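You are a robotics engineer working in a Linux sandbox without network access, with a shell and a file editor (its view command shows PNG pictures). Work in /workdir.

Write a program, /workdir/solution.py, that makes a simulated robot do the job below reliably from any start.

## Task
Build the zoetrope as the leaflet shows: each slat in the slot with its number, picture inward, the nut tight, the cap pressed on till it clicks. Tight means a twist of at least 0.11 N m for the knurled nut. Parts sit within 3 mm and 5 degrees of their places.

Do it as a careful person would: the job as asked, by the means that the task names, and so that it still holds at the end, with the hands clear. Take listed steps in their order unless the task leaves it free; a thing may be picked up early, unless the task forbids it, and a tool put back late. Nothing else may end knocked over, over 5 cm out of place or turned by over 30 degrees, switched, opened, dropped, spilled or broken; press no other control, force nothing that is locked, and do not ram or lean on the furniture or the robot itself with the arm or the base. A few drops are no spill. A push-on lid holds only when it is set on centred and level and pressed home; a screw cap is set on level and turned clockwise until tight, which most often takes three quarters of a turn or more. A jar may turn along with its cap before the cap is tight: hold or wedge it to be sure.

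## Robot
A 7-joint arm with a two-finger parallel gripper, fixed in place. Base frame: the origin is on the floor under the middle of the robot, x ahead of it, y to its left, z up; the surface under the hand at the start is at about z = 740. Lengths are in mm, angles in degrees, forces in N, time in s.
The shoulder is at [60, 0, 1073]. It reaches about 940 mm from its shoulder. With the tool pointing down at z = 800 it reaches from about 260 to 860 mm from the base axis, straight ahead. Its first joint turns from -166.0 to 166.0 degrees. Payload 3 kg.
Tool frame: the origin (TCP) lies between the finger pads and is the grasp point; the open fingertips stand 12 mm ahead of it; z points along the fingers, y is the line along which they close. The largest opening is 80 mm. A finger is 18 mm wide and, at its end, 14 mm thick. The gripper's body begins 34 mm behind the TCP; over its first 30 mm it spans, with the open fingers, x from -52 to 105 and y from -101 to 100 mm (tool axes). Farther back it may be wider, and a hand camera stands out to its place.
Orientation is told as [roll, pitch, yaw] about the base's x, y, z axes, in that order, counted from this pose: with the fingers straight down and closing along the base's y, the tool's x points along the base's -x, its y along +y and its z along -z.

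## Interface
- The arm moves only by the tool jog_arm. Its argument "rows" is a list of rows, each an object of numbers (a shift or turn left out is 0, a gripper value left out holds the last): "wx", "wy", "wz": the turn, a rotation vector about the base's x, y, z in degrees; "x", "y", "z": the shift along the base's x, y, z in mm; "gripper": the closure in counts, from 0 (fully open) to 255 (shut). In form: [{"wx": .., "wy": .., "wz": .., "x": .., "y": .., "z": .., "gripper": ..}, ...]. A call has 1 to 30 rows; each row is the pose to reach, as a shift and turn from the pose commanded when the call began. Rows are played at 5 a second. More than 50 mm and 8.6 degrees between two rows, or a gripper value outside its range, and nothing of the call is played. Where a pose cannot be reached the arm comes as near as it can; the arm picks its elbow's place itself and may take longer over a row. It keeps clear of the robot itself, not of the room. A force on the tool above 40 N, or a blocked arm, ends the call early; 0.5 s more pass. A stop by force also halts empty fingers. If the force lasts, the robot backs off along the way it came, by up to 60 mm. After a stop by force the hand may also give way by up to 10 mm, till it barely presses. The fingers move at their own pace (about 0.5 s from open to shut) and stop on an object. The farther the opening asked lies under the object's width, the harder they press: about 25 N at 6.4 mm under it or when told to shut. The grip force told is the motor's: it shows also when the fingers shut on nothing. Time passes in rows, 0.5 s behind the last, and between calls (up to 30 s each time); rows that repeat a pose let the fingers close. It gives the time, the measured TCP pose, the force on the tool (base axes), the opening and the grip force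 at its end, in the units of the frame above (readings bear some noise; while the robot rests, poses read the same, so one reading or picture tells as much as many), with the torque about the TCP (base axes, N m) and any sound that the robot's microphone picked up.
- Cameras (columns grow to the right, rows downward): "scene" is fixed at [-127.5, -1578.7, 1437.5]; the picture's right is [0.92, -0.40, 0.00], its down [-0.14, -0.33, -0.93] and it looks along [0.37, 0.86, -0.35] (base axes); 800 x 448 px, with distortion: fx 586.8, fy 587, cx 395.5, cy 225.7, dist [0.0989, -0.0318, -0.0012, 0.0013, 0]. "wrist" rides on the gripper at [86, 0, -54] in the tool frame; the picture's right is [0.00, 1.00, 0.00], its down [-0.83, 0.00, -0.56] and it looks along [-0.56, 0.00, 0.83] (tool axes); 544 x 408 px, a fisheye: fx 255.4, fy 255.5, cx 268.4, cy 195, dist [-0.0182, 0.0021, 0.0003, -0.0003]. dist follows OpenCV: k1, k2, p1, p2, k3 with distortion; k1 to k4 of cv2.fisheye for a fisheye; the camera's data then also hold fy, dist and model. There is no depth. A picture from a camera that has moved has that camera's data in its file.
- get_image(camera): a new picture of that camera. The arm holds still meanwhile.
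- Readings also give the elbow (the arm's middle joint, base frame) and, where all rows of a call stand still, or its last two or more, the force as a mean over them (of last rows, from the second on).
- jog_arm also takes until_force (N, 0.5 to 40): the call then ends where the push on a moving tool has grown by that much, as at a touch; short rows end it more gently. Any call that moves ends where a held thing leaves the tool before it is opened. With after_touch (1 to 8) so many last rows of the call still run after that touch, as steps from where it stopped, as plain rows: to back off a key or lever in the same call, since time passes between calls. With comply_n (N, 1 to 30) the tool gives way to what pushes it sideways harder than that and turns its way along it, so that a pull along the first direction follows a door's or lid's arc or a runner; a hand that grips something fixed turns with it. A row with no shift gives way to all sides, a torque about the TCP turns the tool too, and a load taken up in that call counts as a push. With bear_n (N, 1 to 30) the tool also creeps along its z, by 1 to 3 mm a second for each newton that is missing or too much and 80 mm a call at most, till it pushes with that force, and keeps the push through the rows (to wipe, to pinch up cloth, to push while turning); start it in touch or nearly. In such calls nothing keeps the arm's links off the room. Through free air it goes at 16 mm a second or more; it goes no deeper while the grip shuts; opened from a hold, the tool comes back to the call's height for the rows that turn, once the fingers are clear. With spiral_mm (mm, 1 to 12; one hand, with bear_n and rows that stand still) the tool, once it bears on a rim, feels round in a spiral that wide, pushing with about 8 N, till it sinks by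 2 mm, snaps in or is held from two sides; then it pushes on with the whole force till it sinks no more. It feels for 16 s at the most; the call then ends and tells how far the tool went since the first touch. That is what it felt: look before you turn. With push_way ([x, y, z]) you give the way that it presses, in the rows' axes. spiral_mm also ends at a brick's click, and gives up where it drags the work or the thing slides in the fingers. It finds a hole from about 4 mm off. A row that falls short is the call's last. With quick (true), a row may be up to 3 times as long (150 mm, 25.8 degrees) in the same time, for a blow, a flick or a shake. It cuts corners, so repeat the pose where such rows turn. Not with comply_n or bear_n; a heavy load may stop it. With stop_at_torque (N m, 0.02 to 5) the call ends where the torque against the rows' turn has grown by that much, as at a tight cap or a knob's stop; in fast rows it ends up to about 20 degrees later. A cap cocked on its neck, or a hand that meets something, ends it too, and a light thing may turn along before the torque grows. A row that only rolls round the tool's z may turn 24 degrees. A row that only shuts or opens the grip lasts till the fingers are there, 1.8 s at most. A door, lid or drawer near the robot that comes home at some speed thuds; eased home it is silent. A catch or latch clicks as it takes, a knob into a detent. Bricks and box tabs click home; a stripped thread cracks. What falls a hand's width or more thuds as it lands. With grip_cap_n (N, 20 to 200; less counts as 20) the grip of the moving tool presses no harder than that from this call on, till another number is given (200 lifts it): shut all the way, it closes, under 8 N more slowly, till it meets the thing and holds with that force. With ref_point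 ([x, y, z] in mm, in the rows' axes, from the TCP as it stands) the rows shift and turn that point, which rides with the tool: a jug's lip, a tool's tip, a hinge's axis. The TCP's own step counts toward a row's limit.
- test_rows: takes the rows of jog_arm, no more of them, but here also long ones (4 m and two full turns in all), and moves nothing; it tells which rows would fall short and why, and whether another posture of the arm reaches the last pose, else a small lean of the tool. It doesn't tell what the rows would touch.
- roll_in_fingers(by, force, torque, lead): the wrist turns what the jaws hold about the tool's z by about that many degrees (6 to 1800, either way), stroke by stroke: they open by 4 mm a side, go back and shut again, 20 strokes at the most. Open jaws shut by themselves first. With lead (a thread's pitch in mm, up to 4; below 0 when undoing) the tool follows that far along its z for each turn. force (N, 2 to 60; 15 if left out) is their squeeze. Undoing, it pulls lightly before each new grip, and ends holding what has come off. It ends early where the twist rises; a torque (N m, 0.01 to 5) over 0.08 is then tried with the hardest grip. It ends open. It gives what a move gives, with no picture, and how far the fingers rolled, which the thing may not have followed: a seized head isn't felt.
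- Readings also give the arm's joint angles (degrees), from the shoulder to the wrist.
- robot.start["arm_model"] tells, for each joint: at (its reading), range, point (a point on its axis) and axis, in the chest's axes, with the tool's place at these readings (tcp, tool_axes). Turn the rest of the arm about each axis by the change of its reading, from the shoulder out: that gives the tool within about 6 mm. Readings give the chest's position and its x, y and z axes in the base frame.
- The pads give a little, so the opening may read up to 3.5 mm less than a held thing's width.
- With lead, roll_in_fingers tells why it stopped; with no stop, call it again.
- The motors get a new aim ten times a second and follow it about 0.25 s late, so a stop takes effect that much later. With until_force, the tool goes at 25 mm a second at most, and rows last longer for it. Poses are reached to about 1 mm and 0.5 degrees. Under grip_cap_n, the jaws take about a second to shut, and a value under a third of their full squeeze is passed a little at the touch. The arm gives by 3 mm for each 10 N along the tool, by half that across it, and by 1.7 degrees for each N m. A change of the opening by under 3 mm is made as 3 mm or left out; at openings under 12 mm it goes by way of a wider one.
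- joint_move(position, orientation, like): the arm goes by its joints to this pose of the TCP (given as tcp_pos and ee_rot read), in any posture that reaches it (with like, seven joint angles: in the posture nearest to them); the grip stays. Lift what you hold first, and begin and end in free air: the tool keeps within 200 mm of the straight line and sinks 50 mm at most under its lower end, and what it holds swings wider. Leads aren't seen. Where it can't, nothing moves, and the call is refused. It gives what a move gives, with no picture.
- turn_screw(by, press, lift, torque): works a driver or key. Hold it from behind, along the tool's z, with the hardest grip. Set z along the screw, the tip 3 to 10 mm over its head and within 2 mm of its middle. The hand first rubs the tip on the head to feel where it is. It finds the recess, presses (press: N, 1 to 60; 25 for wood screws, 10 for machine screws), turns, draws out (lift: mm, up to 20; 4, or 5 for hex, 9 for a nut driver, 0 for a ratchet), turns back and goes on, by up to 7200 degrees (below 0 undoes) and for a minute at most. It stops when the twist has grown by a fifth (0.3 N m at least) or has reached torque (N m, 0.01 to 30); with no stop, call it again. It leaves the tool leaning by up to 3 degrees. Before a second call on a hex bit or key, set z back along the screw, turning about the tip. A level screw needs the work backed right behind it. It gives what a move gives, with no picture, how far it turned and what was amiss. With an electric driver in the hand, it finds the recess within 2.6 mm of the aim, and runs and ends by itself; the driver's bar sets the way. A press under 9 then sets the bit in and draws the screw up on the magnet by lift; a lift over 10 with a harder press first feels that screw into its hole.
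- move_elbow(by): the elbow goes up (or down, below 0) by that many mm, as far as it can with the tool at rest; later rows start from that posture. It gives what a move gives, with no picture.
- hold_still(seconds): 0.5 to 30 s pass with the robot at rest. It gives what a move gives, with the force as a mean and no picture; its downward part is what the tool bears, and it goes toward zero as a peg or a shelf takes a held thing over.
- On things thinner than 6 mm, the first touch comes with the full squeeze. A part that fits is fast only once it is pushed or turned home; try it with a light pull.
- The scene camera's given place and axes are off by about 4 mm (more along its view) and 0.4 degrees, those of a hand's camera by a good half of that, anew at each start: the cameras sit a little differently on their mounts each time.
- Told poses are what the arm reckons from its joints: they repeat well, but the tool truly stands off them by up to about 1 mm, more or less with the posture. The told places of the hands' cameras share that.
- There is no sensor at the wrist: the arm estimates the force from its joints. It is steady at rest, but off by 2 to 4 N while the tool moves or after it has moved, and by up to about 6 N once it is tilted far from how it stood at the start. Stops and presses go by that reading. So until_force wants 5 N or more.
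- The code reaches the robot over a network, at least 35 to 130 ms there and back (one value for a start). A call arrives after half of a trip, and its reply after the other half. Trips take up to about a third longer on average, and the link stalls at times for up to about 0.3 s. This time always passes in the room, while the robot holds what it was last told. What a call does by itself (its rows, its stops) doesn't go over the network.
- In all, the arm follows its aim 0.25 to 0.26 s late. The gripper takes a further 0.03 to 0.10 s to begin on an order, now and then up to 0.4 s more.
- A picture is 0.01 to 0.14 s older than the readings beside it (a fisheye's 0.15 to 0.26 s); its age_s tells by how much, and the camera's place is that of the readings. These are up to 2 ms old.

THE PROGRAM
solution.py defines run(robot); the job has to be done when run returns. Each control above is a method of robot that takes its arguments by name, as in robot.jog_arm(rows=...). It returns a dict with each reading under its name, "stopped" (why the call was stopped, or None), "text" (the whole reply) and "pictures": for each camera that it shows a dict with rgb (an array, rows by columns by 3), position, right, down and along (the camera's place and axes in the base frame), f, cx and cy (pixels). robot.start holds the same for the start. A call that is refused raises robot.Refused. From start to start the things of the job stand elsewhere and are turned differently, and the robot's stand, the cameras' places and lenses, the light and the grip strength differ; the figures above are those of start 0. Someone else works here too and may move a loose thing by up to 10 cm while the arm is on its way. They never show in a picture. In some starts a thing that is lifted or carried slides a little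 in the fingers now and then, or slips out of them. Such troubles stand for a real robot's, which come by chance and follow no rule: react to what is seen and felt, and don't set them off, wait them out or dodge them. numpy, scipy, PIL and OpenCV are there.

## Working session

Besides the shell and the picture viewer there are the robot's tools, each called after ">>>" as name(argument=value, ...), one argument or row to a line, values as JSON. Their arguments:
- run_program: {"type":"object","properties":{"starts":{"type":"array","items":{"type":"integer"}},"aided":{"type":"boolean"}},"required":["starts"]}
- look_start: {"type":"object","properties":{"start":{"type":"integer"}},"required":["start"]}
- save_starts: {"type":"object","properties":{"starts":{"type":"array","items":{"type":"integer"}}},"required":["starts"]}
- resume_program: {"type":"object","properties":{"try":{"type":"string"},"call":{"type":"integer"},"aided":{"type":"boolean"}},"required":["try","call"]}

Start 0 reads:
t: 0.0
tcp_pos: [412.7, 255.3, 1056.0]
ee_rot: [0.0, 0.0, 0.0]
wrist_force: [0.0, 0.0, 0.0]
moment: [0.0, 0.0, 0.0]
finger_gap: 80.1
grasp_force: 0.1
joint angles: [34.1, -18.3, 1.8, 140.7, 0.7, 57.6, 35.4]
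elbow: [41.0, -10.0, 1399.1]
chest position: [-0.2, -0.1, 1073.0]
chest axes: [[1.0, -0.0002, 0.0], [0.0002, 1.0, 0.0], [0.0, 0.0, 1.0]]
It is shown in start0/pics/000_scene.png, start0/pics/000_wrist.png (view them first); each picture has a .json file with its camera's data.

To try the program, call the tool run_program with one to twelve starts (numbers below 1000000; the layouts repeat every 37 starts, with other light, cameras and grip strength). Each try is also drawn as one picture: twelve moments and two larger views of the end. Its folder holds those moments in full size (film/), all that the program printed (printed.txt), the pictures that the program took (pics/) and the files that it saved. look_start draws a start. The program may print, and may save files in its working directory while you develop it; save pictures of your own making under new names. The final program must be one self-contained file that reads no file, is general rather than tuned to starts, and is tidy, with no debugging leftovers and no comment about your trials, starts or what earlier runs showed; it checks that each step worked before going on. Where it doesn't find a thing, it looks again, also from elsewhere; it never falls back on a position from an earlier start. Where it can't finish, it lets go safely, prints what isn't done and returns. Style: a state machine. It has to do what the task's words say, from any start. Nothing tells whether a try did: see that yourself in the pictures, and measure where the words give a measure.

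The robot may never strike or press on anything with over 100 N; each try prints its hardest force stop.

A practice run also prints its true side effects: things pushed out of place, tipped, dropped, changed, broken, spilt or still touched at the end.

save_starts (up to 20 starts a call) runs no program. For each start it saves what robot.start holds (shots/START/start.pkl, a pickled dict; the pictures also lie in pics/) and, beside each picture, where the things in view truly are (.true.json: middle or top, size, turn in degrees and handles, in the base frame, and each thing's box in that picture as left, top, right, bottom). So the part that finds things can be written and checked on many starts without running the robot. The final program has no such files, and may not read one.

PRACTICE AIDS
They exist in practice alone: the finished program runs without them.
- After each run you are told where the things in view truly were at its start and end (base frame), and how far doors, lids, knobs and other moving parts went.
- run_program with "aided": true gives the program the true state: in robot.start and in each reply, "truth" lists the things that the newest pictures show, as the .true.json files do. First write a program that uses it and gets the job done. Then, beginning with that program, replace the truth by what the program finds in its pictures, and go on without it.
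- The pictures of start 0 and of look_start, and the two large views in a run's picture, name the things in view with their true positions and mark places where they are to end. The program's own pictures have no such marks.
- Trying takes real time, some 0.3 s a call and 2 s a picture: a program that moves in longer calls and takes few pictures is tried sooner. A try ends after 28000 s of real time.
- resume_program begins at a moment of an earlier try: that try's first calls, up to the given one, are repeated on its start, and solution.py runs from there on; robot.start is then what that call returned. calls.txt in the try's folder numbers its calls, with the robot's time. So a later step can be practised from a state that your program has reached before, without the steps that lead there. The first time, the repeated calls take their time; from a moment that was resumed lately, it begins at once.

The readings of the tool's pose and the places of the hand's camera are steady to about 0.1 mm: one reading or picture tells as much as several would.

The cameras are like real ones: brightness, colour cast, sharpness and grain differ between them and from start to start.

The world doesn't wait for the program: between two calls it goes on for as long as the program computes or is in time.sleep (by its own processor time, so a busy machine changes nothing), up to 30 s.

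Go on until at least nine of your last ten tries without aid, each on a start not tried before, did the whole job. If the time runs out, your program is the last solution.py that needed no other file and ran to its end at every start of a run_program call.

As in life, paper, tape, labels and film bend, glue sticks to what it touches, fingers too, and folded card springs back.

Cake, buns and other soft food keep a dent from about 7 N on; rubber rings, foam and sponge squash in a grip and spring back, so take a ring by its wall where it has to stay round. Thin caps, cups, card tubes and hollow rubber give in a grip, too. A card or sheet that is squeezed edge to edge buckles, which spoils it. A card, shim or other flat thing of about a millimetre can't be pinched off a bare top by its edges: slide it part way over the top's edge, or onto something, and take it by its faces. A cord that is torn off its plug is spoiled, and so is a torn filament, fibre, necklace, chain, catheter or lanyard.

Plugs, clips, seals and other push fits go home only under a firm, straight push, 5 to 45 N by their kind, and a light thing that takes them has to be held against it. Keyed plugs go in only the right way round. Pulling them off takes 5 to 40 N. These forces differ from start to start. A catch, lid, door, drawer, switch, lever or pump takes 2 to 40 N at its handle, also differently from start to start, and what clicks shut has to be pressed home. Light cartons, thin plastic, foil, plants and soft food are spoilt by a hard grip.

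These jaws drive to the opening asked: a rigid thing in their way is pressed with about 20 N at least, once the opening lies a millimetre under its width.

```bash
cd /workdir; ls -laR . | head -50; cat start0/pics/*.json; nproc; python3 -c "import cv2, scipy, numpy; print(cv2.__version__, scipy.__version__, numpy.__version__)"
```

```text
.:
total 16
drwxr-xr-x  4 agent agent 4096 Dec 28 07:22 .
drwxr-xr-x 22 root  root  4096 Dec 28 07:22 ..
drwxr-xr-x  2 agent agent 4096 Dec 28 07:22 pics
drwxr-xr-x  3 agent agent 4096 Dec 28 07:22 start0

./pics:
total 8
drwxr-xr-x 2 agent agent 4096 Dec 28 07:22 .
drwxr-xr-x 4 agent agent 4096 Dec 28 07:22 ..

./start0:
total 12
drwxr-xr-x 3 agent agent 4096 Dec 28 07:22 .
drwxr-xr-x 4 agent agent 4096 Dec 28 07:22 ..
drwxr-xr-x 2 agent agent 4096 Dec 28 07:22 pics

./start0/pics:
total 836
drwxr-xr-x 2 agent agent   4096 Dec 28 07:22 .
drwxr-xr-x 3 agent agent   4096 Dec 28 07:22 ..
-rw-r--r-- 1 agent agent    274 Jan  1  1970 000_scene.json
-rw-r--r-- 1 agent agent 547909 Jan  1  1970 000_scene.png
-rw-r--r-- 1 agent agent    271 Jan  1  1970 000_wrist.json
-rw-r--r-- 1 agent agent 289702 Jan  1  1970 000_wrist.png
{"position": [-127.5, -1578.7, 1437.5], "right": [0.9178, -0.397, 0.0], "down": [-0.141, -0.3258, -0.9349], "along": [0.3712, 0.858, -0.355], "f": 586.8, "cx": 395.5, "cy": 225.7, "fy": 587.0, "dist": [0.0989, -0.0318, -0.0012, 0.0013, 0], "model": "radial", "age_s": 0.024}{"position": [326.5, 255.4, 1110.0], "right": [-0.0003, 1.0, 0.0015], "down": [0.8268, -0.0006, 0.5625], "along": [0.5625, 0.0013, -0.8268], "f": 255.4, "cx": 268.4, "cy": 195.0, "fy": 255.5, "dist": [-0.0182, 0.0021, 0.0003, -0.0003], "model": "fisheye", "age_s": 0.194}2
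4.12.0 1.16.1 2.3.5
```

View /workdir/start0/pics/000_scene.png

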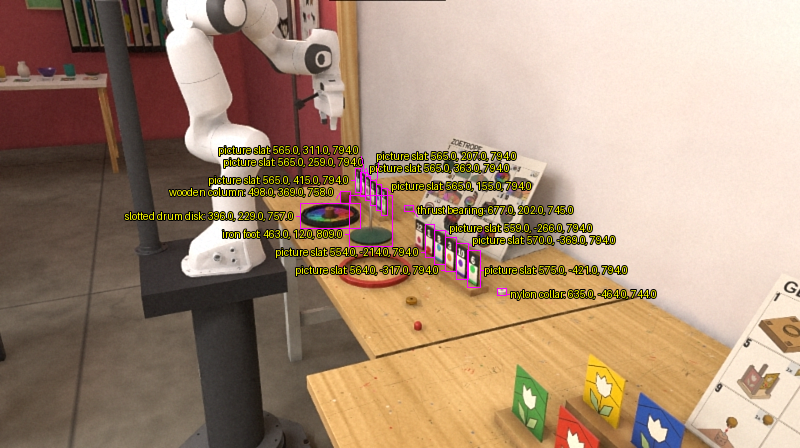

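View /workdir/start0/pics/000_wrist.png

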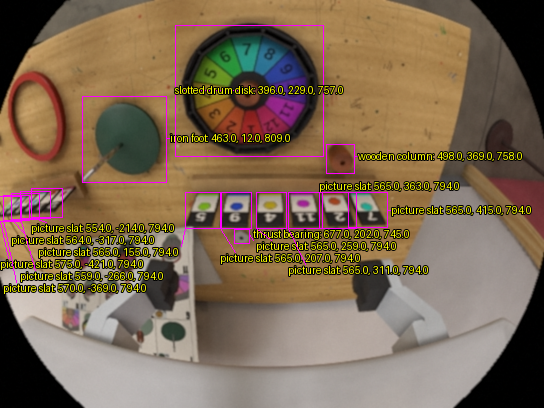

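>>> save_starts(
  starts=[0,1,2,3,4,5,6,7,8,9,10,11,12,13,14,15,16,17,18,19],
)

```text
shots/0: start.pkl, pics/000_scene.true.json, pics/000_wrist.true.json
shots/1: start.pkl, pics/000_scene.true.json, pics/000_wrist.true.json
shots/2: start.pkl, pics/000_scene.true.json, pics/000_wrist.true.json
shots/3: start.pkl, pics/000_scene.true.json, pics/000_wrist.true.json
shots/4: start.pkl, pics/000_scene.true.json, pics/000_wrist.true.json
shots/5: start.pkl, pics/000_scene.true.json, pics/000_wrist.true.json
shots/6: start.pkl, pics/000_scene.true.json, pics/000_wrist.true.json
shots/7: start.pkl, pics/000_scene.true.json, pics/000_wrist.true.json
shots/8: start.pkl, pics/000_scene.true.json, pics/000_wrist.true.json
shots/9: start.pkl, pics/000_scene.true.json, pics/000_wrist.true.json
shots/10: start.pkl, pics/000_scene.true.json, pics/000_wrist.true.json
shots/11: start.pkl, pics/000_scene.true.json, pics/000_wrist.true.json
shots/12: start.pkl, pics/000_scene.true.json, pics/000_wrist.true.json
shots/13: start.pkl, pics/000_scene.true.json, pics/000_wrist.true.json
shots/14: start.pkl, pics/000_scene.true.json, pics/000_wrist.true.json
shots/15: start.pkl, pics/000_scene.true.json, pics/000_wrist.true.json
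shots/16: start.pkl, pics/000_scene.true.json, pics/000_wrist.true.json
shots/17: start.pkl, pics/000_scene.true.json, pics/000_wrist.true.json
shots/18: start.pkl, pics/000_scene.true.json, pics/000_wrist.true.json
shots/19: start.pkl, pics/000_scene.true.json, pics/000_wrist.true.json
```

>>> look_start(
  start=1,
)

```text
t: 0.0
tcp_pos: [344.1, 396.6, 1045.1]
ee_rot: [0.0, 0.0, 0.0]
wrist_force: [0.0, 0.0, 0.0]
moment: [0.0, 0.0, 0.0]
finger_gap: 80.0
grasp_force: 0.1
joint angles: [53.2, -8.5, 1.1, 132.3, 0.2, 56.1, 54.2]
elbow: [80.0, 29.1, 1398.0]
chest position: [-0.0, 0.0, 1073.0]
chest axes: [[1.0, 0.0, 0.0], [0.0, 1.0, 0.0], [0.0, 0.0, 1.0]]
pictures: runs/002_start1/pics/000_scene.png, runs/002_start1/pics/000_wrist.png
```

```bash
cd /workdir; ls -R shots/0 runs; cat shots/0/pics/000_scene.true.json; echo; cat shots/0/pics/000_wrist.true.json; echo; python3 -c "
import pickle
s=pickle.load(open('shots/0/start.pkl','rb'))
for k,v in s.items():
    if k=='pictures':
        for c,p in v.items(): print(c,{kk:(vv if kk!='rgb' else vv.shape) for kk,vv in p.items()})
    else: print(k,repr(v))
"
```

```text
runs:
002_start1

runs/002_start1:
pics

runs/002_start1/pics:
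000_scene.json
000_scene.png
000_wrist.json
000_wrist.png

shots/0:
pics
start.pkl

shots/0/pics:
000_scene.json
000_scene.png
000_scene.true.json
000_wrist.json
000_wrist.png
000_wrist.true.json
{"time_s": 0.0, "things": [{"name": "iron foot", "centre": [463.0, 12.0, 809.0], "size": [134.0, 134.0, 137.0], "yaw": 15.0, "tilt": 0, "foot_top_z": [740.0, 877.0], "box": [349, 195, 392, 246]}, {"name": "wooden column", "centre": [498.0, 369.0, 758.0], "size": [36.0, 36.0, 36.0], "yaw": -89.0, "tilt": 0, "foot_top_z": [740.0, 776.0], "box": [340, 191, 350, 203]}, {"name": "thrust bearing", "centre": [677.0, 202.0, 745.0], "size": [30.0, 30.0, 10.0], "yaw": 76.0, "tilt": 0, "foot_top_z": [740.0, 750.0], "box": [404, 205, 413, 211]}, {"name": "slotted drum disk", "centre": [396.0, 229.0, 757.0], "size": [201.0, 201.0, 34.0], "yaw": -88.0, "tilt": 0, "foot_top_z": [740.0, 774.0], "box": [300, 203, 360, 228]}, {"name": "nylon collar", "centre": [635.0, -464.0, 744.0], "size": [24.0, 24.0, 9.0], "yaw": -85.0, "tilt": 0, "foot_top_z": [740.0, 749.0], "box": [497, 288, 506, 295]}, {"name": "picture slat", "centre": [554.0, -214.0, 794.0], "size": [41.0, 5.0, 96.0], "yaw": -84.0, "tilt": 0, "foot_top_z": [746.0, 842.0], "box": [425, 224, 434, 257]}, {"name": "picture slat", "centre": [565.0, 363.0, 794.0], "size": [41.0, 5.0, 96.0], "yaw": -90.0, "tilt": 0, "foot_top_z": [746.0, 842.0], "box": [360, 172, 365, 196]}, {"name": "picture slat", "centre": [564.0, -317.0, 794.0], "size": [41.0, 5.0, 96.0], "yaw": -84.0, "tilt": 0, "foot_top_z": [746.0, 842.0], "box": [445, 237, 456, 271]}, {"name": "picture slat", "centre": [565.0, 259.0, 794.0], "size": [41.0, 5.0, 96.0], "yaw": -90.0, "tilt": 0, "foot_top_z": [746.0, 842.0], "box": [370, 180, 376, 205]}, {"name": "picture slat", "centre":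 [565.0, 155.0, 794.0], "size": [41.0, 5.0, 96.0], "yaw": -90.0, "tilt": 0, "foot_top_z": [746.0, 842.0], "box": [381, 188, 387, 215]}, {"name": "picture slat", "centre": [575.0, -421.0, 794.0], "size": [41.0, 5.0, 96.0], "yaw": -84.0, "tilt": 0, "foot_top_z": [746.0, 842.0], "box": [467, 250, 480, 287]}, {"name": "picture slat", "centre": [565.0, 415.0, 794.0], "size": [41.0, 5.0, 96.0], "yaw": -90.0, "tilt": 0, "foot_top_z": [746.0, 842.0], "box": [355, 168, 361, 192]}, {"name": "picture slat", "centre": [559.0, -266.0, 794.0], "size": [41.0, 5.0, 96.0], "yaw": -84.0, "tilt": 0, "foot_top_z": [746.0, 842.0], "box": [434, 230, 445, 264]}, {"name": "picture slat", "centre": [565.0, 207.0, 794.0], "size": [41.0, 5.0, 96.0], "yaw": -90.0, "tilt": 0, "foot_top_z": [746.0, 842.0], "box": [376, 184, 381, 210]}, {"name": "picture slat", "centre": [570.0, -369.0, 794.0], "size": [41.0, 5.0, 96.0], "yaw": -84.0, "tilt": 0, "foot_top_z": [746.0, 842.0], "box": [456, 243, 468, 279]}, {"name": "picture slat", "centre": [565.0, 311.0, 794.0], "size": [41.0, 5.0, 96.0], "yaw": -90.0, "tilt": 0, "foot_top_z": [746.0, 842.0], "box": [365, 176, 370, 200]}]}
{"time_s": 0.0, "things": [{"name": "iron foot", "centre": [463.0, 12.0, 809.0], "size": [134.0, 134.0, 137.0], "yaw": 15.0, "tilt": 0, "foot_top_z": [740.0, 877.0], "box": [82, 96, 166, 182]}, {"name": "wooden column", "centre": [498.0, 369.0, 758.0], "size": [36.0, 36.0, 36.0], "yaw": -89.0, "tilt": 0, "foot_top_z": [740.0, 776.0], "box": [326, 144, 354, 173]}, {"name": "thrust bearing", "centre": [677.0, 202.0, 745.0], "size": [30.0, 30.0, 10.0], "yaw": 76.0, "tilt": 0, "foot_top_z": [740.0, 750.0], "box": [234, 229, 249, 243]}, {"name": "slotted drum disk", "centre": [396.0, 229.0, 757.0], "size": [201.0, 201.0, 34.0], "yaw": -88.0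, "tilt": 0, "foot_top_z": [740.0, 774.0], "box": [175, 25, 323, 156]}, {"name": "nylon collar", "centre": [635.0, -464.0, 744.0], "size": [24.0, 24.0, 9.0], "yaw": -85.0, "tilt": 0, "foot_top_z": [740.0, 749.0]}, {"name": "picture slat", "centre": [554.0, -214.0, 794.0], "size": [41.0, 5.0, 96.0], "yaw": -84.0, "tilt": 0, "foot_top_z": [746.0, 842.0], "box": [31, 188, 62, 217]}, {"name": "picture slat", "centre": [565.0, 363.0, 794.0], "size": [41.0, 5.0, 96.0], "yaw": -90.0, "tilt": 0, "foot_top_z": [746.0, 842.0], "box": [319, 192, 356, 228]}, {"name": "picture slat", "centre": [564.0, -317.0, 794.0], "size": [41.0, 5.0, 96.0], "yaw": -84.0, "tilt": 0, "foot_top_z": [746.0, 842.0], "box": [11, 193, 39, 219]}, {"name": "picture slat", "centre": [565.0, 259.0, 794.0], "size": [41.0, 5.0, 96.0], "yaw": -90.0, "tilt": 0, "foot_top_z": [746.0, 842.0], "box": [256, 192, 286, 228]}, {"name": "picture slat", "centre": [565.0, 155.0, 794.0], "size": [41.0, 5.0, 96.0], "yaw": -90.0, "tilt": 0, "foot_top_z": [746.0, 842.0], "box": [185, 192, 221, 228]}, {"name": "picture slat", "centre": [575.0, -421.0, 794.0], "size": [41.0, 5.0, 96.0], "yaw": -84.0, "tilt": 0, "foot_top_z": [746.0, 842.0], "box": [-4, 196, 21, 221]}, {"name": "picture slat", "centre": [565.0, 415.0, 794.0], "size": [41.0, 5.0, 96.0], "yaw": -90.0, "tilt": 0, "foot_top_z": [746.0, 842.0], "box": [348, 192, 387, 227]}, {"name": "picture slat", "centre": [559.0, -266.0, 794.0], "size": [41.0, 5.0, 96.0], "yaw": -84.0, "tilt": 0, "foot_top_z": [746.0, 842.0], "box": [20, 191, 50, 218]}, {"name": "picture slat", "centre": [565.0, 207.0, 794.0], "size": [41.0, 5.0, 96.0], "yaw": -90.0, "tilt": 0, "foot_top_z": [746.0, 842.0], "box": [220, 192, 251, 228]}, {"name": "picture slat", "centre": [570.0, -369.0, 794.0], "size":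 [41.0, 5.0, 96.0], "yaw": -84.0, "tilt": 0, "foot_top_z": [746.0, 842.0], "box": [3, 195, 29, 220]}, {"name": "picture slat", "centre": [565.0, 311.0, 794.0], "size": [41.0, 5.0, 96.0], "yaw": -90.0, "tilt": 0, "foot_top_z": [746.0, 842.0], "box": [288, 192, 322, 228]}]}
stopped None
text 't: 0.0\ntcp_pos: [412.7, 255.3, 1056.0]\nee_rot: [0.0, 0.0, 0.0]\nwrist_force: [0.0, 0.0, 0.0]\nmoment: [0.0, 0.0, 0.0]\nfinger_gap: 80.1\ngrasp_force: 0.1\njoint angles: [34.1, -18.3, 1.8, 140.7, 0.7, 57.6, 35.4]\nelbow: [41.0, -10.0, 1399.1]\nchest position: [-0.2, -0.1, 1073.0]\nchest axes: [[1.0, -0.0002, 0.0], [0.0002, 1.0, 0.0], [0.0, 0.0, 1.0]]'
t 0.0
tcp_pos [412.7, 255.3, 1056.0]
ee_rot [0.0, 0.0, 0.0]
wrist_force [0.0, 0.0, 0.0]
moment [0.0, 0.0, 0.0]
finger_gap 80.1
grasp_force 0.1
joint angles [34.1, -18.3, 1.8, 140.7, 0.7, 57.6, 35.4]
elbow [41.0, -10.0, 1399.1]
chest position [-0.2, -0.1, 1073.0]
chest axes [[1.0, -0.0002, 0.0], [0.0002, 1.0, 0.0], [0.0, 0.0, 1.0]]
scene {'position': array([ -127.5, -1578.7,  1437.5]), 'right': array([ 0.9178, -0.397 ,  0.    ]), 'down': array([-0.141 , -0.3258, -0.9349]), 'along': array([ 0.3712,  0.858 , -0.355 ]), 'f': 586.8, 'cx': 395.5, 'cy': 225.7, 'fy': 587.0, 'dist': array([ 0.0989, -0.0318, -0.0012,  0.0013,  0.    ]), 'model': 'radial', 'age_s': 0.024, 'rgb': (448, 800, 3)}
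wrist {'position': array([ 326.5,  255.4, 1110. ]), 'right': array([-3.0e-04,  1.0e+00,  1.5e-03]), 'down': array([ 8.268e-01, -6.000e-04,  5.625e-01]), 'along': array([ 0.5625,  0.0013, -0.8268]), 'f': 255.4, 'cx': 268.4, 'cy': 195.0, 'fy': 255.5, 'dist': array([-0.0182,  0.0021,  0.0003, -0.0003]), 'model': 'fisheye', 'age_s': 0.194, 'rgb': (408, 544, 3)}
arm_model {'at': [34.06, -18.35, 1.77, 140.72, 0.68, 57.6, 35.39], 'range': [[-164.0, 164.0], [-99.0, 99.0], [-164.0, 164.0], [6.0, 174.0], [-164.0, 164.0], [-33.0, 179.0], [-209.0, 119.0]], 'point': [[60.0, 0.0, 0.0], [60.0, 0.0, 0.0], [-22.4, -55.7, 299.9], [41.0, -9.8, 325.9], [340.9, 204.4, 189.9], [340.9, 204.4, 189.9], [412.6, 255.4, 83.0]], 'axis': [[0.0, 0.0, 1.0], [-0.56, 0.8285, 0.0], [-0.2608, -0.1763, 0.9492], [-0.5841, 0.8116, -0.0097], [0.6885, 0.4891, -0.5355], [-0.579, 0.8154, 0.0002], [0.0002, 0.0005, -1.0]], 'slides': [False, False, False, False, False, False, False], 'tcp': [412.7, 255.4, -17.0], 'tool_axes': [[-1.0, 0.0002, -0.0002], [0.0002, 1.0, 0.0005], [0.0002, 0.0005, -1.0]]}
```

View /workdir/runs/002_start1/pics/000_scene.png

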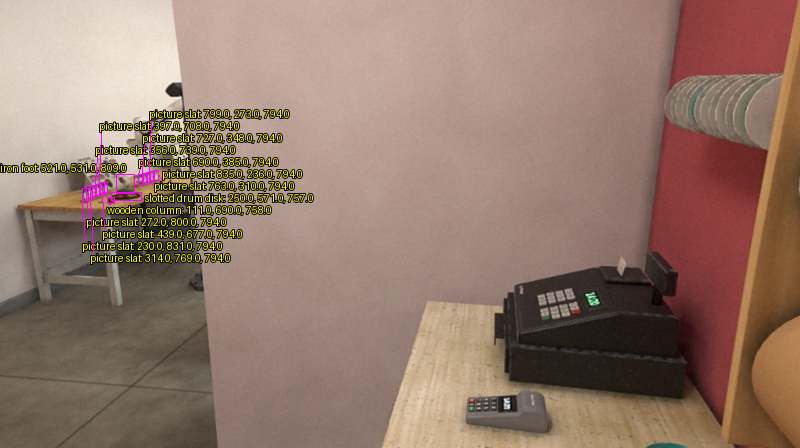

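View /workdir/runs/002_start1/pics/000_wrist.png

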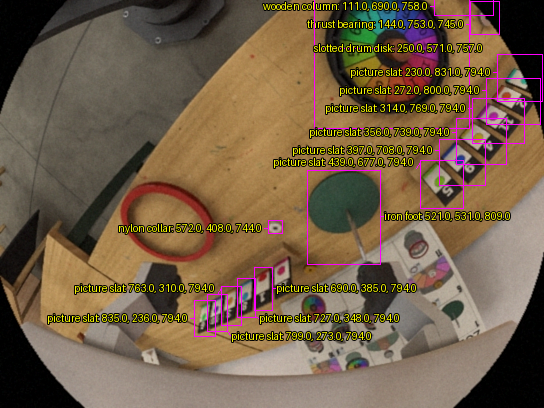

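>>> save_starts(
  starts=[20,21,22,23,24,25,26,27,28,29,30,31,32,33,34,35,36],
)

```text
shots/20: start.pkl, pics/000_scene.true.json, pics/000_wrist.true.json
shots/21: start.pkl, pics/000_scene.true.json, pics/000_wrist.true.json
shots/22: start.pkl, pics/000_scene.true.json, pics/000_wrist.true.json
shots/23: start.pkl, pics/000_scene.true.json, pics/000_wrist.true.json
shots/24: start.pkl, pics/000_scene.true.json, pics/000_wrist.true.json
shots/25: start.pkl, pics/000_scene.true.json, pics/000_wrist.true.json
shots/26: start.pkl, pics/000_scene.true.json, pics/000_wrist.true.json
shots/27: start.pkl, pics/000_scene.true.json, pics/000_wrist.true.json
shots/28: start.pkl, pics/000_scene.true.json, pics/000_wrist.true.json
shots/29: start.pkl, pics/000_scene.true.json, pics/000_wrist.true.json
shots/30: start.pkl, pics/000_scene.true.json, pics/000_wrist.true.json
shots/31: start.pkl, pics/000_scene.true.json, pics/000_wrist.true.json
shots/32: start.pkl, pics/000_scene.true.json, pics/000_wrist.true.json
shots/33: start.pkl, pics/000_scene.true.json, pics/000_wrist.true.json
shots/34: start.pkl, pics/000_scene.true.json, pics/000_wrist.true.json
shots/35: start.pkl, pics/000_scene.true.json, pics/000_wrist.true.json
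shots/36: start.pkl, pics/000_scene.true.json, pics/000_wrist.true.json
```

```bash
cd /workdir; mkdir -p tmp; cat > tools_montage.py <<'E'
import pickle,cv2,numpy as np,sys
def mont(ims,cols):
    h,w=ims[0].shape[:2]
    rows=(len(ims)+cols-1)//cols
    M=np.zeros((rows*h,cols*w,3),np.uint8)
    for i,im in enumerate(ims): M[i//cols*h:(i//cols+1)*h,i%cols*w:(i%cols+1)*w]=im
    return M
if __name__=='__main__':
  for cam in ['wrist','scene']:
    for a in range(0,20,12):
        ims=[]
        for i in range(a,min(a+12,20)):
            s=pickle.load(open(f'shots/{i}/start.pkl','rb'))
            im=s['pictures'][cam]['rgb'][:,:,::-1].copy()
            cv2.putText(im,str(i),(5,25),0,1,(0,255,255),2)
            ims.append(im)
        cv2.imwrite(f'tmp/m_{cam}_{a}.png',mont(ims,4 if cam=='wrist' else 3))
E
python3 tools_montage.py
```

```text
(no output)
```

View /workdir/tmp/m_wrist_0.png

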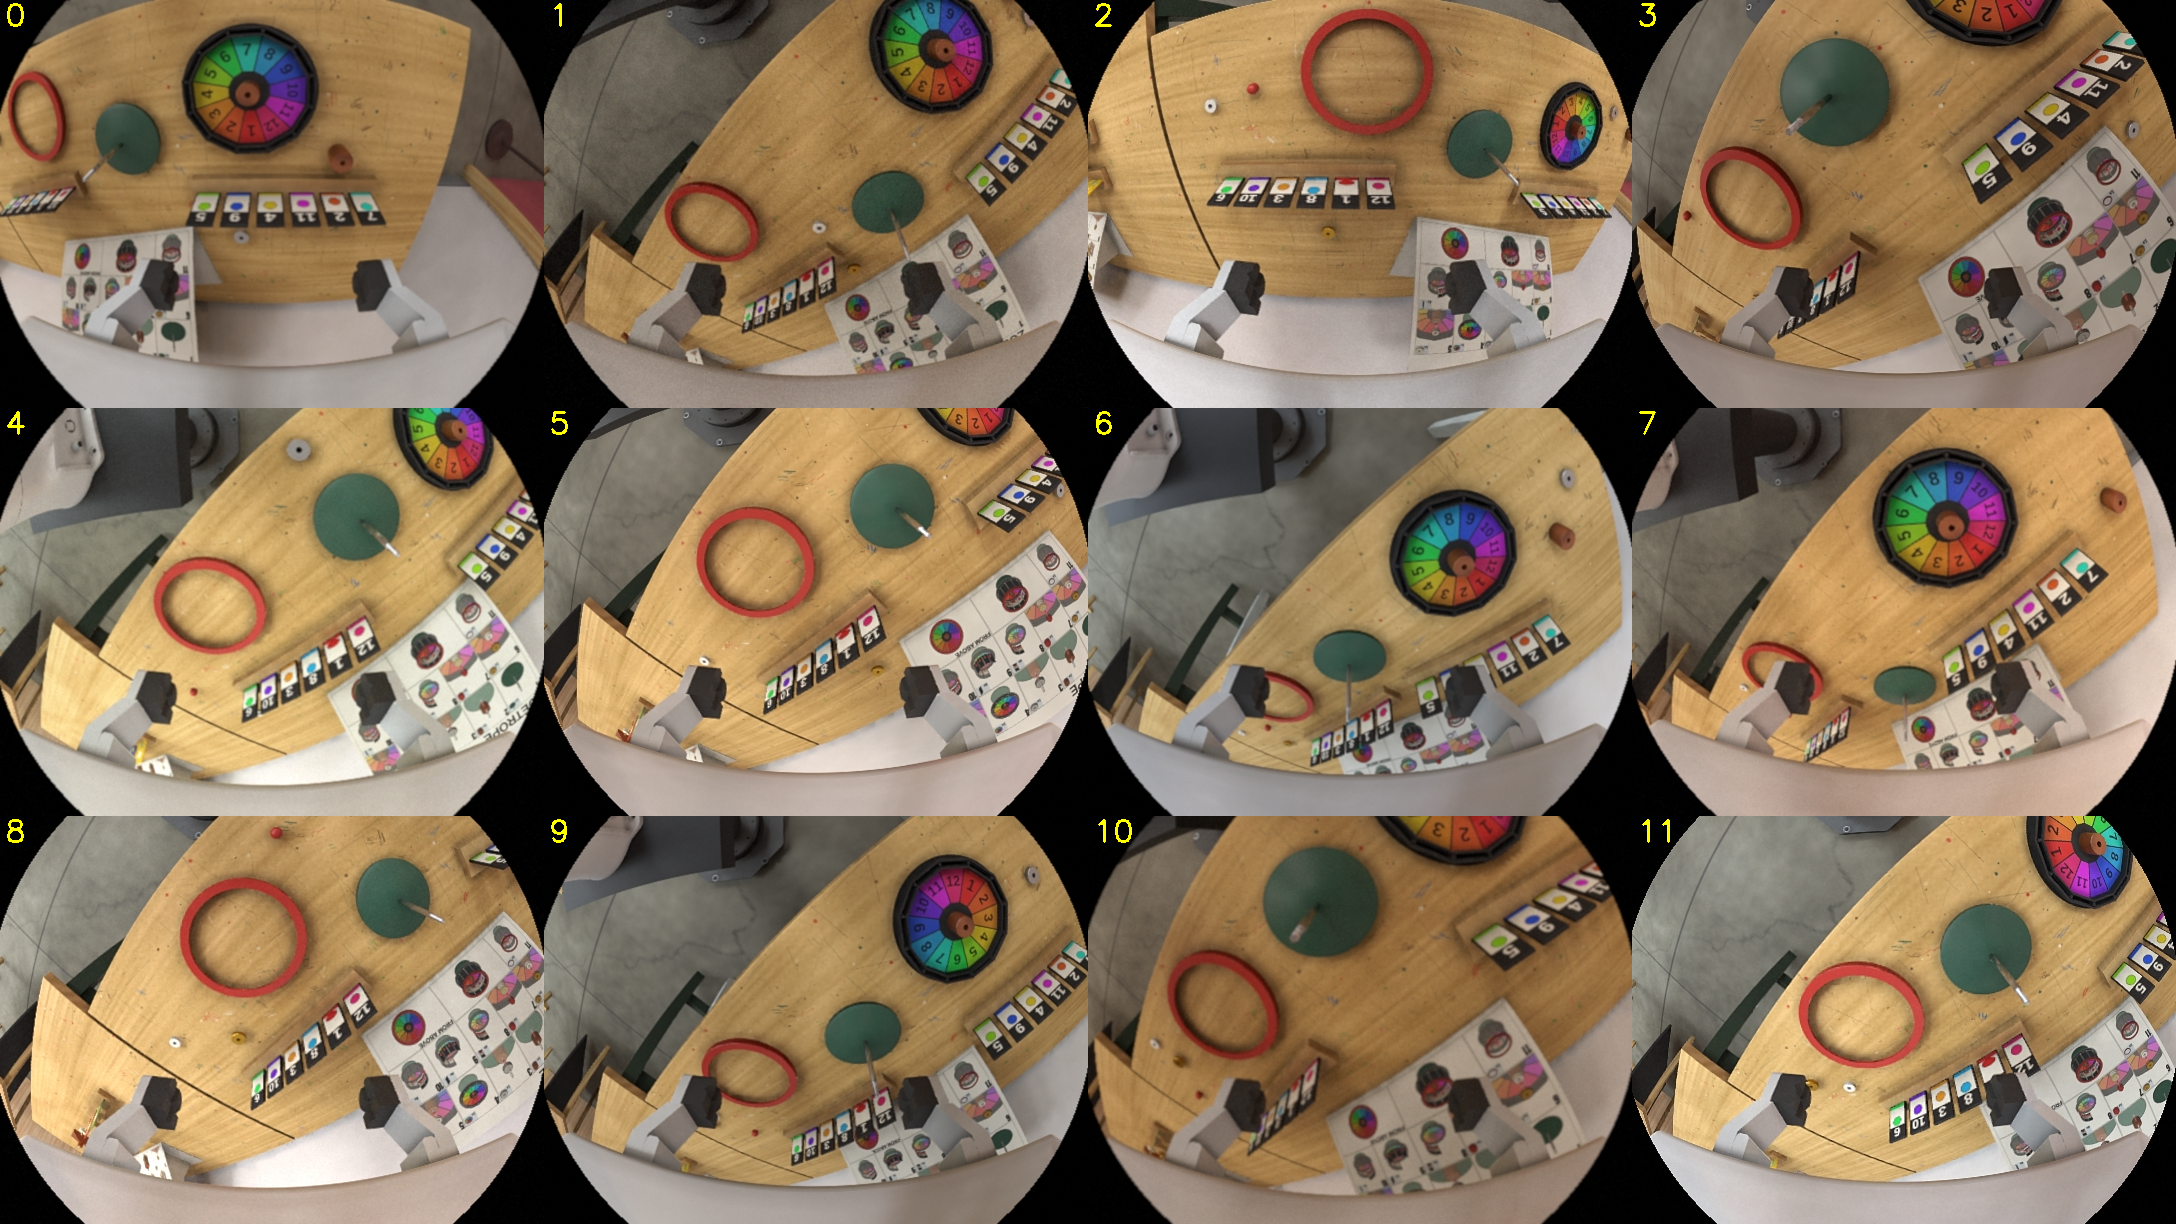

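View /workdir/tmp/m_scene_0.png

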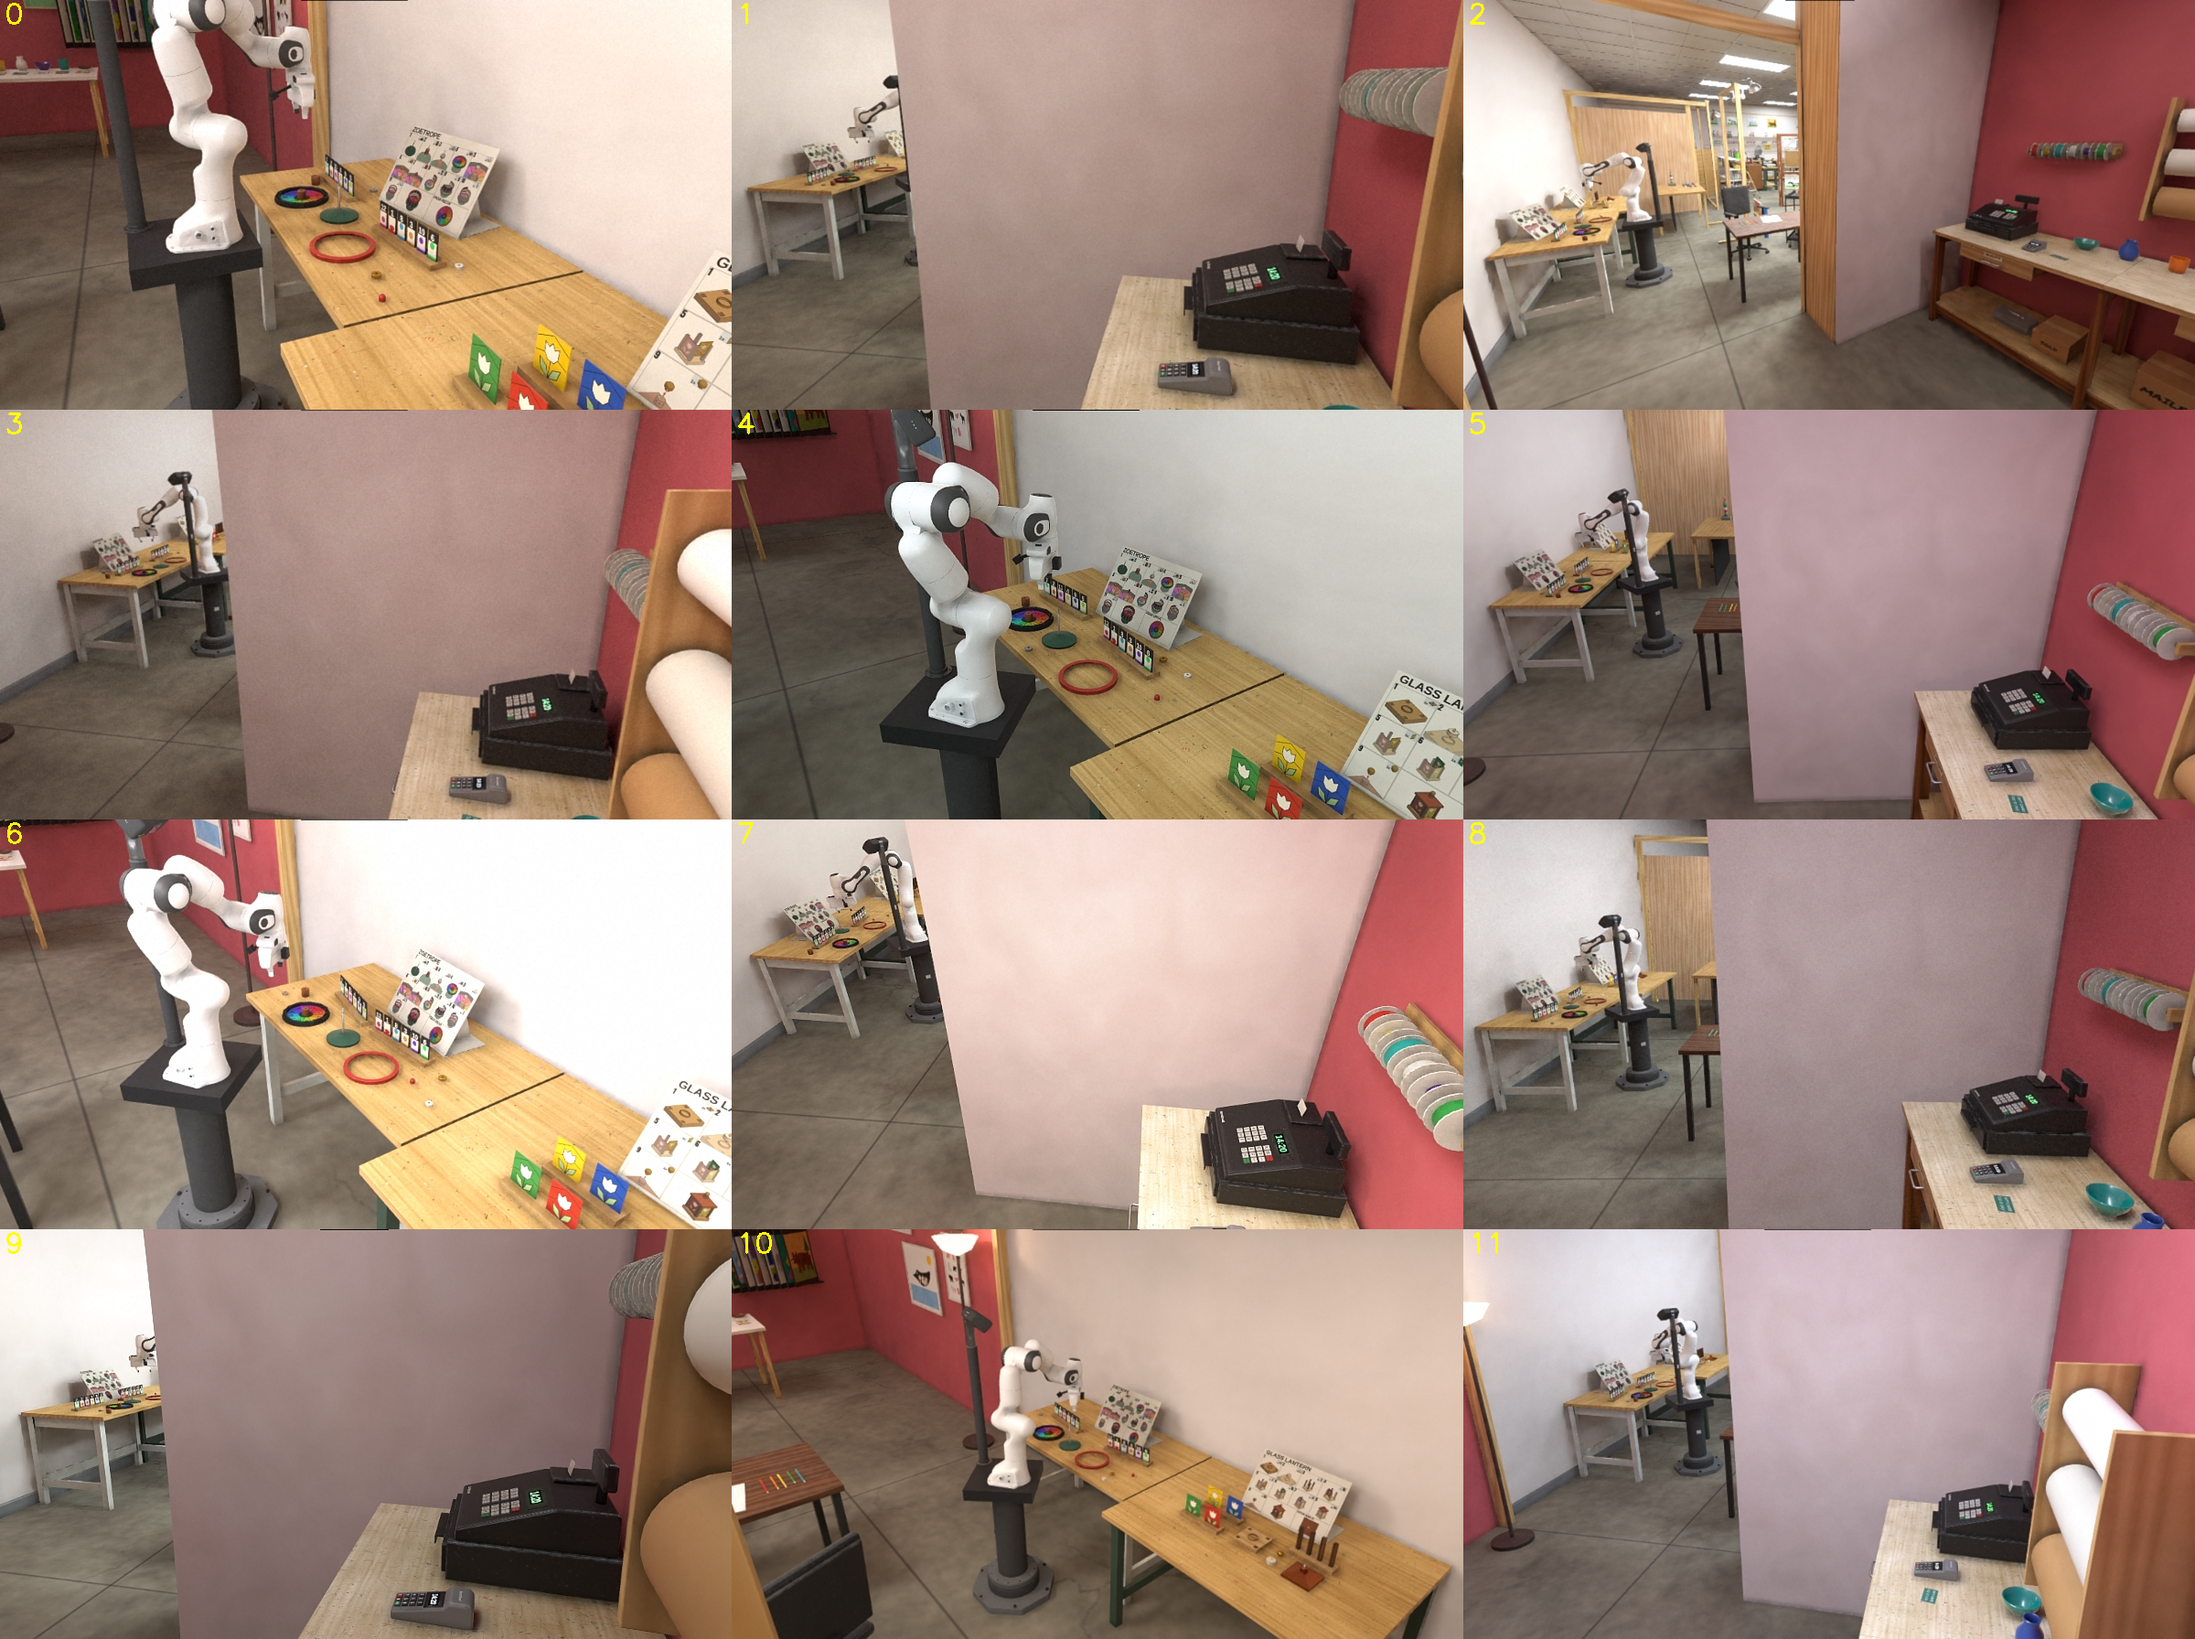

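```bash
cd /workdir; cat > t1.py <<'E'
import json,pickle,numpy as np
for i in range(37):
    s=pickle.load(open(f'shots/{i}/start.pkl','rb'))
    th={}
    sl=set()
    for c in ['scene','wrist']:
        for t in json.load(open(f'shots/{i}/pics/000_{c}.true.json'))['things']:
            if t['name']=='picture slat': sl.add((*t['centre'],t['yaw']))
            else: th[t['name']]=t
    print(i,s['tcp_pos'],s['ee_rot'],len(sl),' '.join(f"{k.split()[-1]}({v['centre'][0]:.0f},{v['centre'][1]:.0f})" for k,v in th.items()), 'z',set(v['foot_top_z'][0] for v in th.values()), 'slat r %.0f-%.0f'%(min([np.hypot(a[0],a[1]) for a in sl]+[9999]),max([np.hypot(a[0],a[1]) for a in sl]+[0])))
    if i==0: names={}
    for k,v in th.items(): names.setdefault(k,set()).add(tuple(v['size']))
print(names)
E
python3 t1.py
```

```text
0 [412.7, 255.3, 1056.0] [0.0, 0.0, 0.0] 11 foot(463,12) column(498,369) bearing(677,202) disk(396,229) collar(635,-464) z {740.0} slat r 586-713
1 [344.1, 396.6, 1045.1] [0.0, 0.0, 0.0] 11 foot(521,531) column(111,690) bearing(144,753) disk(250,571) collar(572,408) z {740.0} slat r 790-868
2 [405.0, -176.4, 1082.3] [0.0, 0.0, 0.0] 11 foot(480,50) column(392,553) bearing(352,435) disk(417,283) collar(401,-423) z {740.0} slat r 576-741
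3 [388.4, 403.1, 982.5] [0.0, 0.0, 0.0] 12 foot(353,324) column(195,778) bearing(364,786) disk(193,495) z {740.0} slat r 654-812
4 [174.6, 339.6, 1040.4] [0.0, 0.0, 0.0] 11 foot(178,470) column(-50,750) bearing(86,380) disk(11,612) collar(666,318) z {740.0} slat r 598-854
5 [365.6, 318.7, 1056.8] [0.0, 0.0, 0.0] 11 foot(357,440) column(70,754) bearing(256,816) disk(139,549) collar(687,72) z {740.0} slat r 687-799
6 [199.2, 340.7, 1010.3] [0.0, 0.0, 0.0] 11 foot(458,329) column(194,668) bearing(99,664) disk(255,486) collar(830,-19) z {740.0} slat r 700-819
7 [200.6, 456.4, 1018.2] [0.1, 0.0, 0.0] 12 foot(562,465) column(137,790) disk(211,519) collar(612,44) z {740.0} slat r 701-869
8 [416.2, 220.6, 1068.4] [-0.1, 0.0, 0.1] 12 foot(376,419) column(246,739) disk(84,493) collar(666,27) z {740.0} slat r 630-782
9 [244.2, 333.1, 1023.7] [0.0, 0.0, 0.0] 12 foot(436,422) column(-6,646) bearing(118,690) disk(227,545) z {740.0} slat r 749-865
10 [326.6, 444.9, 986.9] [0.0, 0.0, 0.0] 12 foot(295,403) disk(143,553) collar(523,35) hoop(442,234) z {740.0} slat r 657-823
11 [426.2, 137.5, 1006.3] [0.0, 0.0, 0.0] 12 foot(459,259) column(130,492) disk(275,399) collar(740,38) z {740.0} slat r 691-794
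12 [422.5, -48.7, 1004.8] [0.1, 0.1, 0.0] 12 foot(375,322) column(108,622) disk(223,470) collar(674,43) z {740.0} slat r 698-793
13 [392.8, 119.2, 1068.3] [0.0, 0.0, 0.0] 11 foot(455,307) column(108,658) bearing(338,433) disk(153,381) collar(597,-101) z {740.0} slat r 660-813
14 [345.5, 383.1, 1034.3] [0.0, 0.0, 0.0] 11 foot(409,448) column(-10,625) bearing(353,313) disk(149,519) collar(561,452) z {740.0} slat r 670-791
15 [545.4, -40.1, 1000.0] [0.1, 0.1, 0.0] 11 foot(524,-27) column(458,508) bearing(462,357) disk(379,183) collar(642,-170) z {740.0} slat r 582-715
16 [218.2, -334.7, 1028.0] [0.0, 0.1, 0.2] 11 foot(375,-71) column(601,341) bearing(425,327) disk(374,167) collar(772,-437) z {740.0} slat r 596-766
17 [386.5, -293.8, 1039.4] [0.0, 0.0, 0.0] 11 foot(477,-155) column(592,331) bearing(290,334) disk(384,96) collar(447,-604) z {740.0} slat r 575-789
18 [393.9, 283.3, 1055.7] [0.0, 0.0, 0.1] 11 foot(406,477) column(-37,676) bearing(271,767) disk(109,568) collar(656,-6) z {740.0} slat r 672-811
19 [203.6, 424.8, 1012.2] [-0.1, 0.0, 0.1] 12 foot(392,350) column(106,775) bearing(18,645) disk(205,564) z {740.0} slat r 706-861
20 [517.8, 212.7, 986.4] [0.0, 0.0, 0.0] 11 foot(414,378) column(105,702) bearing(283,426) disk(202,568) collar(656,135) z {740.0} slat r 708-807
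21 [194.0, -321.5, 1044.8] [0.0, 0.2, 0.2] 11 foot(268,-390) column(497,29) bearing(538,-61) disk(429,-206) collar(287,-541) z {740.0} slat r 616-772
22 [397.8, 99.4, 1065.9] [0.1, 0.2, -0.2] 12 foot(364,430) column(-20,698) disk(142,537) collar(611,51) z {740.0} slat r 677-816
23 [449.3, 35.2, 1051.8] [0.0, 0.0, 0.0] 11 foot(493,-27) column(558,406) bearing(498,507) disk(436,214) collar(324,-272) z {740.0} slat r 680-785
24 [536.6, -17.1, 1005.6] [0.0, -0.1, 0.0] 11 foot(644,-103) column(869,351) bearing(608,298) disk(544,139) collar(621,-550) z {740.0} slat r 736-885
25 [184.4, 368.7, 996.0] [0.0, 0.0, 0.1] 11 foot(271,264) column(-59,651) bearing(80,669) disk(176,498) collar(552,22) z {740.0} slat r 650-753
26 [416.9, 373.3, 983.0] [0.0, 0.0, 0.1] 12 foot(388,279) column(79,555) disk(187,428) collar(648,153) z {740.0} slat r 622-846
27 [392.9, 104.2, 1057.9] [0.0, 0.0, 0.0] 11 foot(335,355) column(21,637) bearing(387,791) disk(216,524) collar(685,77) z {740.0} slat r 670-798
28 [482.2, 30.3, 1037.7] [0.0, 0.0, 0.0] 11 foot(400,-101) column(401,309) bearing(466,378) disk(383,141) collar(387,-473) z {740.0} slat r 579-768
29 [183.6, 501.9, 1063.5] [0.0, 0.0, -0.1] 12 foot(351,417) column(308,833) bearing(205,375) disk(196,592) z {740.0} slat r 723-851
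30 [427.5, 153.2, 1014.7] [0.0, 0.0, 0.0] 12 foot(365,269) column(109,574) disk(191,433) collar(790,335) z {740.0} slat r 607-800
31 [421.5, -59.9, 1037.1] [0.1, -0.1, -0.1] 12 foot(405,267) column(86,539) disk(190,401) collar(675,-34) z {740.0} slat r 633-823
32 [467.2, 131.9, 999.2] [0.0, -0.1, 0.2] 11 foot(527,321) column(258,705) bearing(156,625) disk(326,512) collar(684,-57) z {740.0} slat r 741-921
33 [442.1, 141.2, 1019.7] [0.0, 0.0, 0.0] 12 foot(358,325) column(12,665) disk(217,504) collar(569,36) z {740.0} slat r 687-785
34 [415.4, -2.1, 997.2] [0.0, 0.1, -0.1] 12 foot(424,433) column(100,624) disk(197,515) collar(302,327) z {740.0} slat r 678-792
35 [443.7, -105.7, 1054.9] [0.0, 0.0, 0.0] 11 foot(521,319) column(265,725) bearing(135,601) disk(319,468) collar(768,-96) z {740.0} slat r 715-893
36 [409.0, -261.2, 1032.9] [0.0, 0.0, 0.0] 12 foot(289,-294) column(668,-54) bearing(681,-393) disk(418,-95) z {740.0} slat r 570-722
{'iron foot': {(134.0, 134.0, 137.0)}, 'wooden column': {(36.0, 36.0, 36.0)}, 'thrust bearing': {(30.0, 30.0, 10.0)}, 'slotted drum disk': {(201.0, 201.0, 34.0)}, 'nylon collar': {(24.0, 24.0, 9.0)}, 'rim hoop': {(200.0, 200.0, 14.0)}}
```

```bash
cd /workdir; mkdir -p dev; cat > dev/base.py <<'E'
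import numpy as np, cv2, pickle, os
from scipy.spatial.transform import Rotation as Rot
R0=np.diag([-1.,1.,-1.])
def rot_of(rpy): return Rot.from_euler('xyz',rpy,degrees=True).as_matrix()@R0
class Arm:
    def __init__(s,robot):
        s.r=robot; s.last=robot.start; s.n=0; s.log=[]
    @property
    def p(s): return np.array(s.last['tcp_pos'],float)
    @property
    def R(s): return rot_of(s.last['ee_rot'])
    def jog(s,rows,**k):
        s.last=s.r.jog_arm(rows=rows,**k); return s.last
    def go(s,p,rpy=None,grip=None,step=45,hold=0,**k):
        p=np.array(p,float); R=s.R if rpy is None else rot_of(rpy)
        d=p-s.p; w=Rot.from_matrix(R@s.R.T).as_rotvec(degrees=True)
        n=int(max(1,np.ceil(np.linalg.norm(d)/step),np.ceil(np.linalg.norm(w)/8)))
        rows=[]
        for i in list(range(1,n+1))+[n]*hold:
            f=i/n
            r=dict(x=d[0]*f,y=d[1]*f,z=d[2]*f,wx=w[0]*f,wy=w[1]*f,wz=w[2]*f)
            if grip is not None: r['gripper']=grip
            rows.append({a:float(b) for a,b in r.items()})
        return s.jog(rows,**k)
    def pic(s,name,cam='wrist'):
        o=s.r.get_image(camera=cam)
        pc=o['pictures'][cam]
        pickle.dump(dict(pic=pc,truth=o.get('truth'),p=s.p,R=s.R,gap=s.last['finger_gap']),open(name+'.pkl','wb'))
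        return pc
    def show(s,tag=''):
        l=s.last
        print(tag,'t',l['t'],'p',l['tcp_pos'],'r',l['ee_rot'],'F',l['wrist_force'],'M',l['moment'],'gap',l['finger_gap'],l['grasp_force'],'stop',l['stopped'])
E
cat > dev/e1.py <<'E'
def run(robot):
    a=Arm(robot)
    print(os.getcwd(), robot.start.keys())
    o=a.go([520,20,1050],[0,0,0]); print(o['text'], o.keys(), o['pictures'].keys())
    a.pic('v0')
    a.go([640,20,1000],[0,-10,0]); a.show(); a.pic('v1')
    o=robot.get_image(camera='wrist'); print(o['text'],o.keys())
    for i,(y,z,x) in enumerate([(80,1010,700),(-60,1010,700),(-60,930,650),(80,930,650)]):
        a.go([x,y,z],[0,-10,0]); a.show(); a.pic('l%d'%i)
E
cat dev/base.py dev/e1.py > solution.py
python3 - <<'E'
import pickle,cv2,numpy as np
s=pickle.load(open('/workdir/shots/0/start.pkl','rb'))
p=s['pictures']['wrist']
K=np.array([[p['f'],0,p['cx']],[0,p['fy'],p['cy']],[0,0,1]])
for uv in [(193,228),(66,240),(220,283)]:
    n=cv2.fisheye.undistortPoints(np.array([[uv]],float),K,p['dist'])[0,0]
    d=p['right']*n[0]+p['down']*n[1]+p['along']
    print(p['position']+d*(740-p['position'][2])/d[2])
E
```

```text
[657.93016381 105.16165861 740.        ]
[ 727.36661917 -300.31807133  740.        ]
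[840.31634179 136.77381985 740.        ]
```

```bash
cd /workdir; cat > dev/e1.py <<'E'
def run(robot):
    a=Arm(robot)
    print(os.getcwd(), robot.start.keys())
    o=a.go([520,-60,1050],[0,0,0]); print(o['text'], o.keys(), o['pictures'].keys())
    a.pic('v0')
    a.go([640,-60,1000],[0,-20,0]); a.show(); a.pic('v1')
    o=robot.get_image(camera='wrist'); print(o['text'],o.keys())
    for i,(y,z,x) in enumerate([(20,960,720),(-110,960,730),(-110,900,680),(20,900,670)]):
        a.go([x,y,z],[0,-25,0]); a.show(); a.pic('l%d'%i)
    a.go([600,20,1000],[0,0,0])
E
cat dev/base.py dev/e1.py > solution.py
```

```text
(no output)
```

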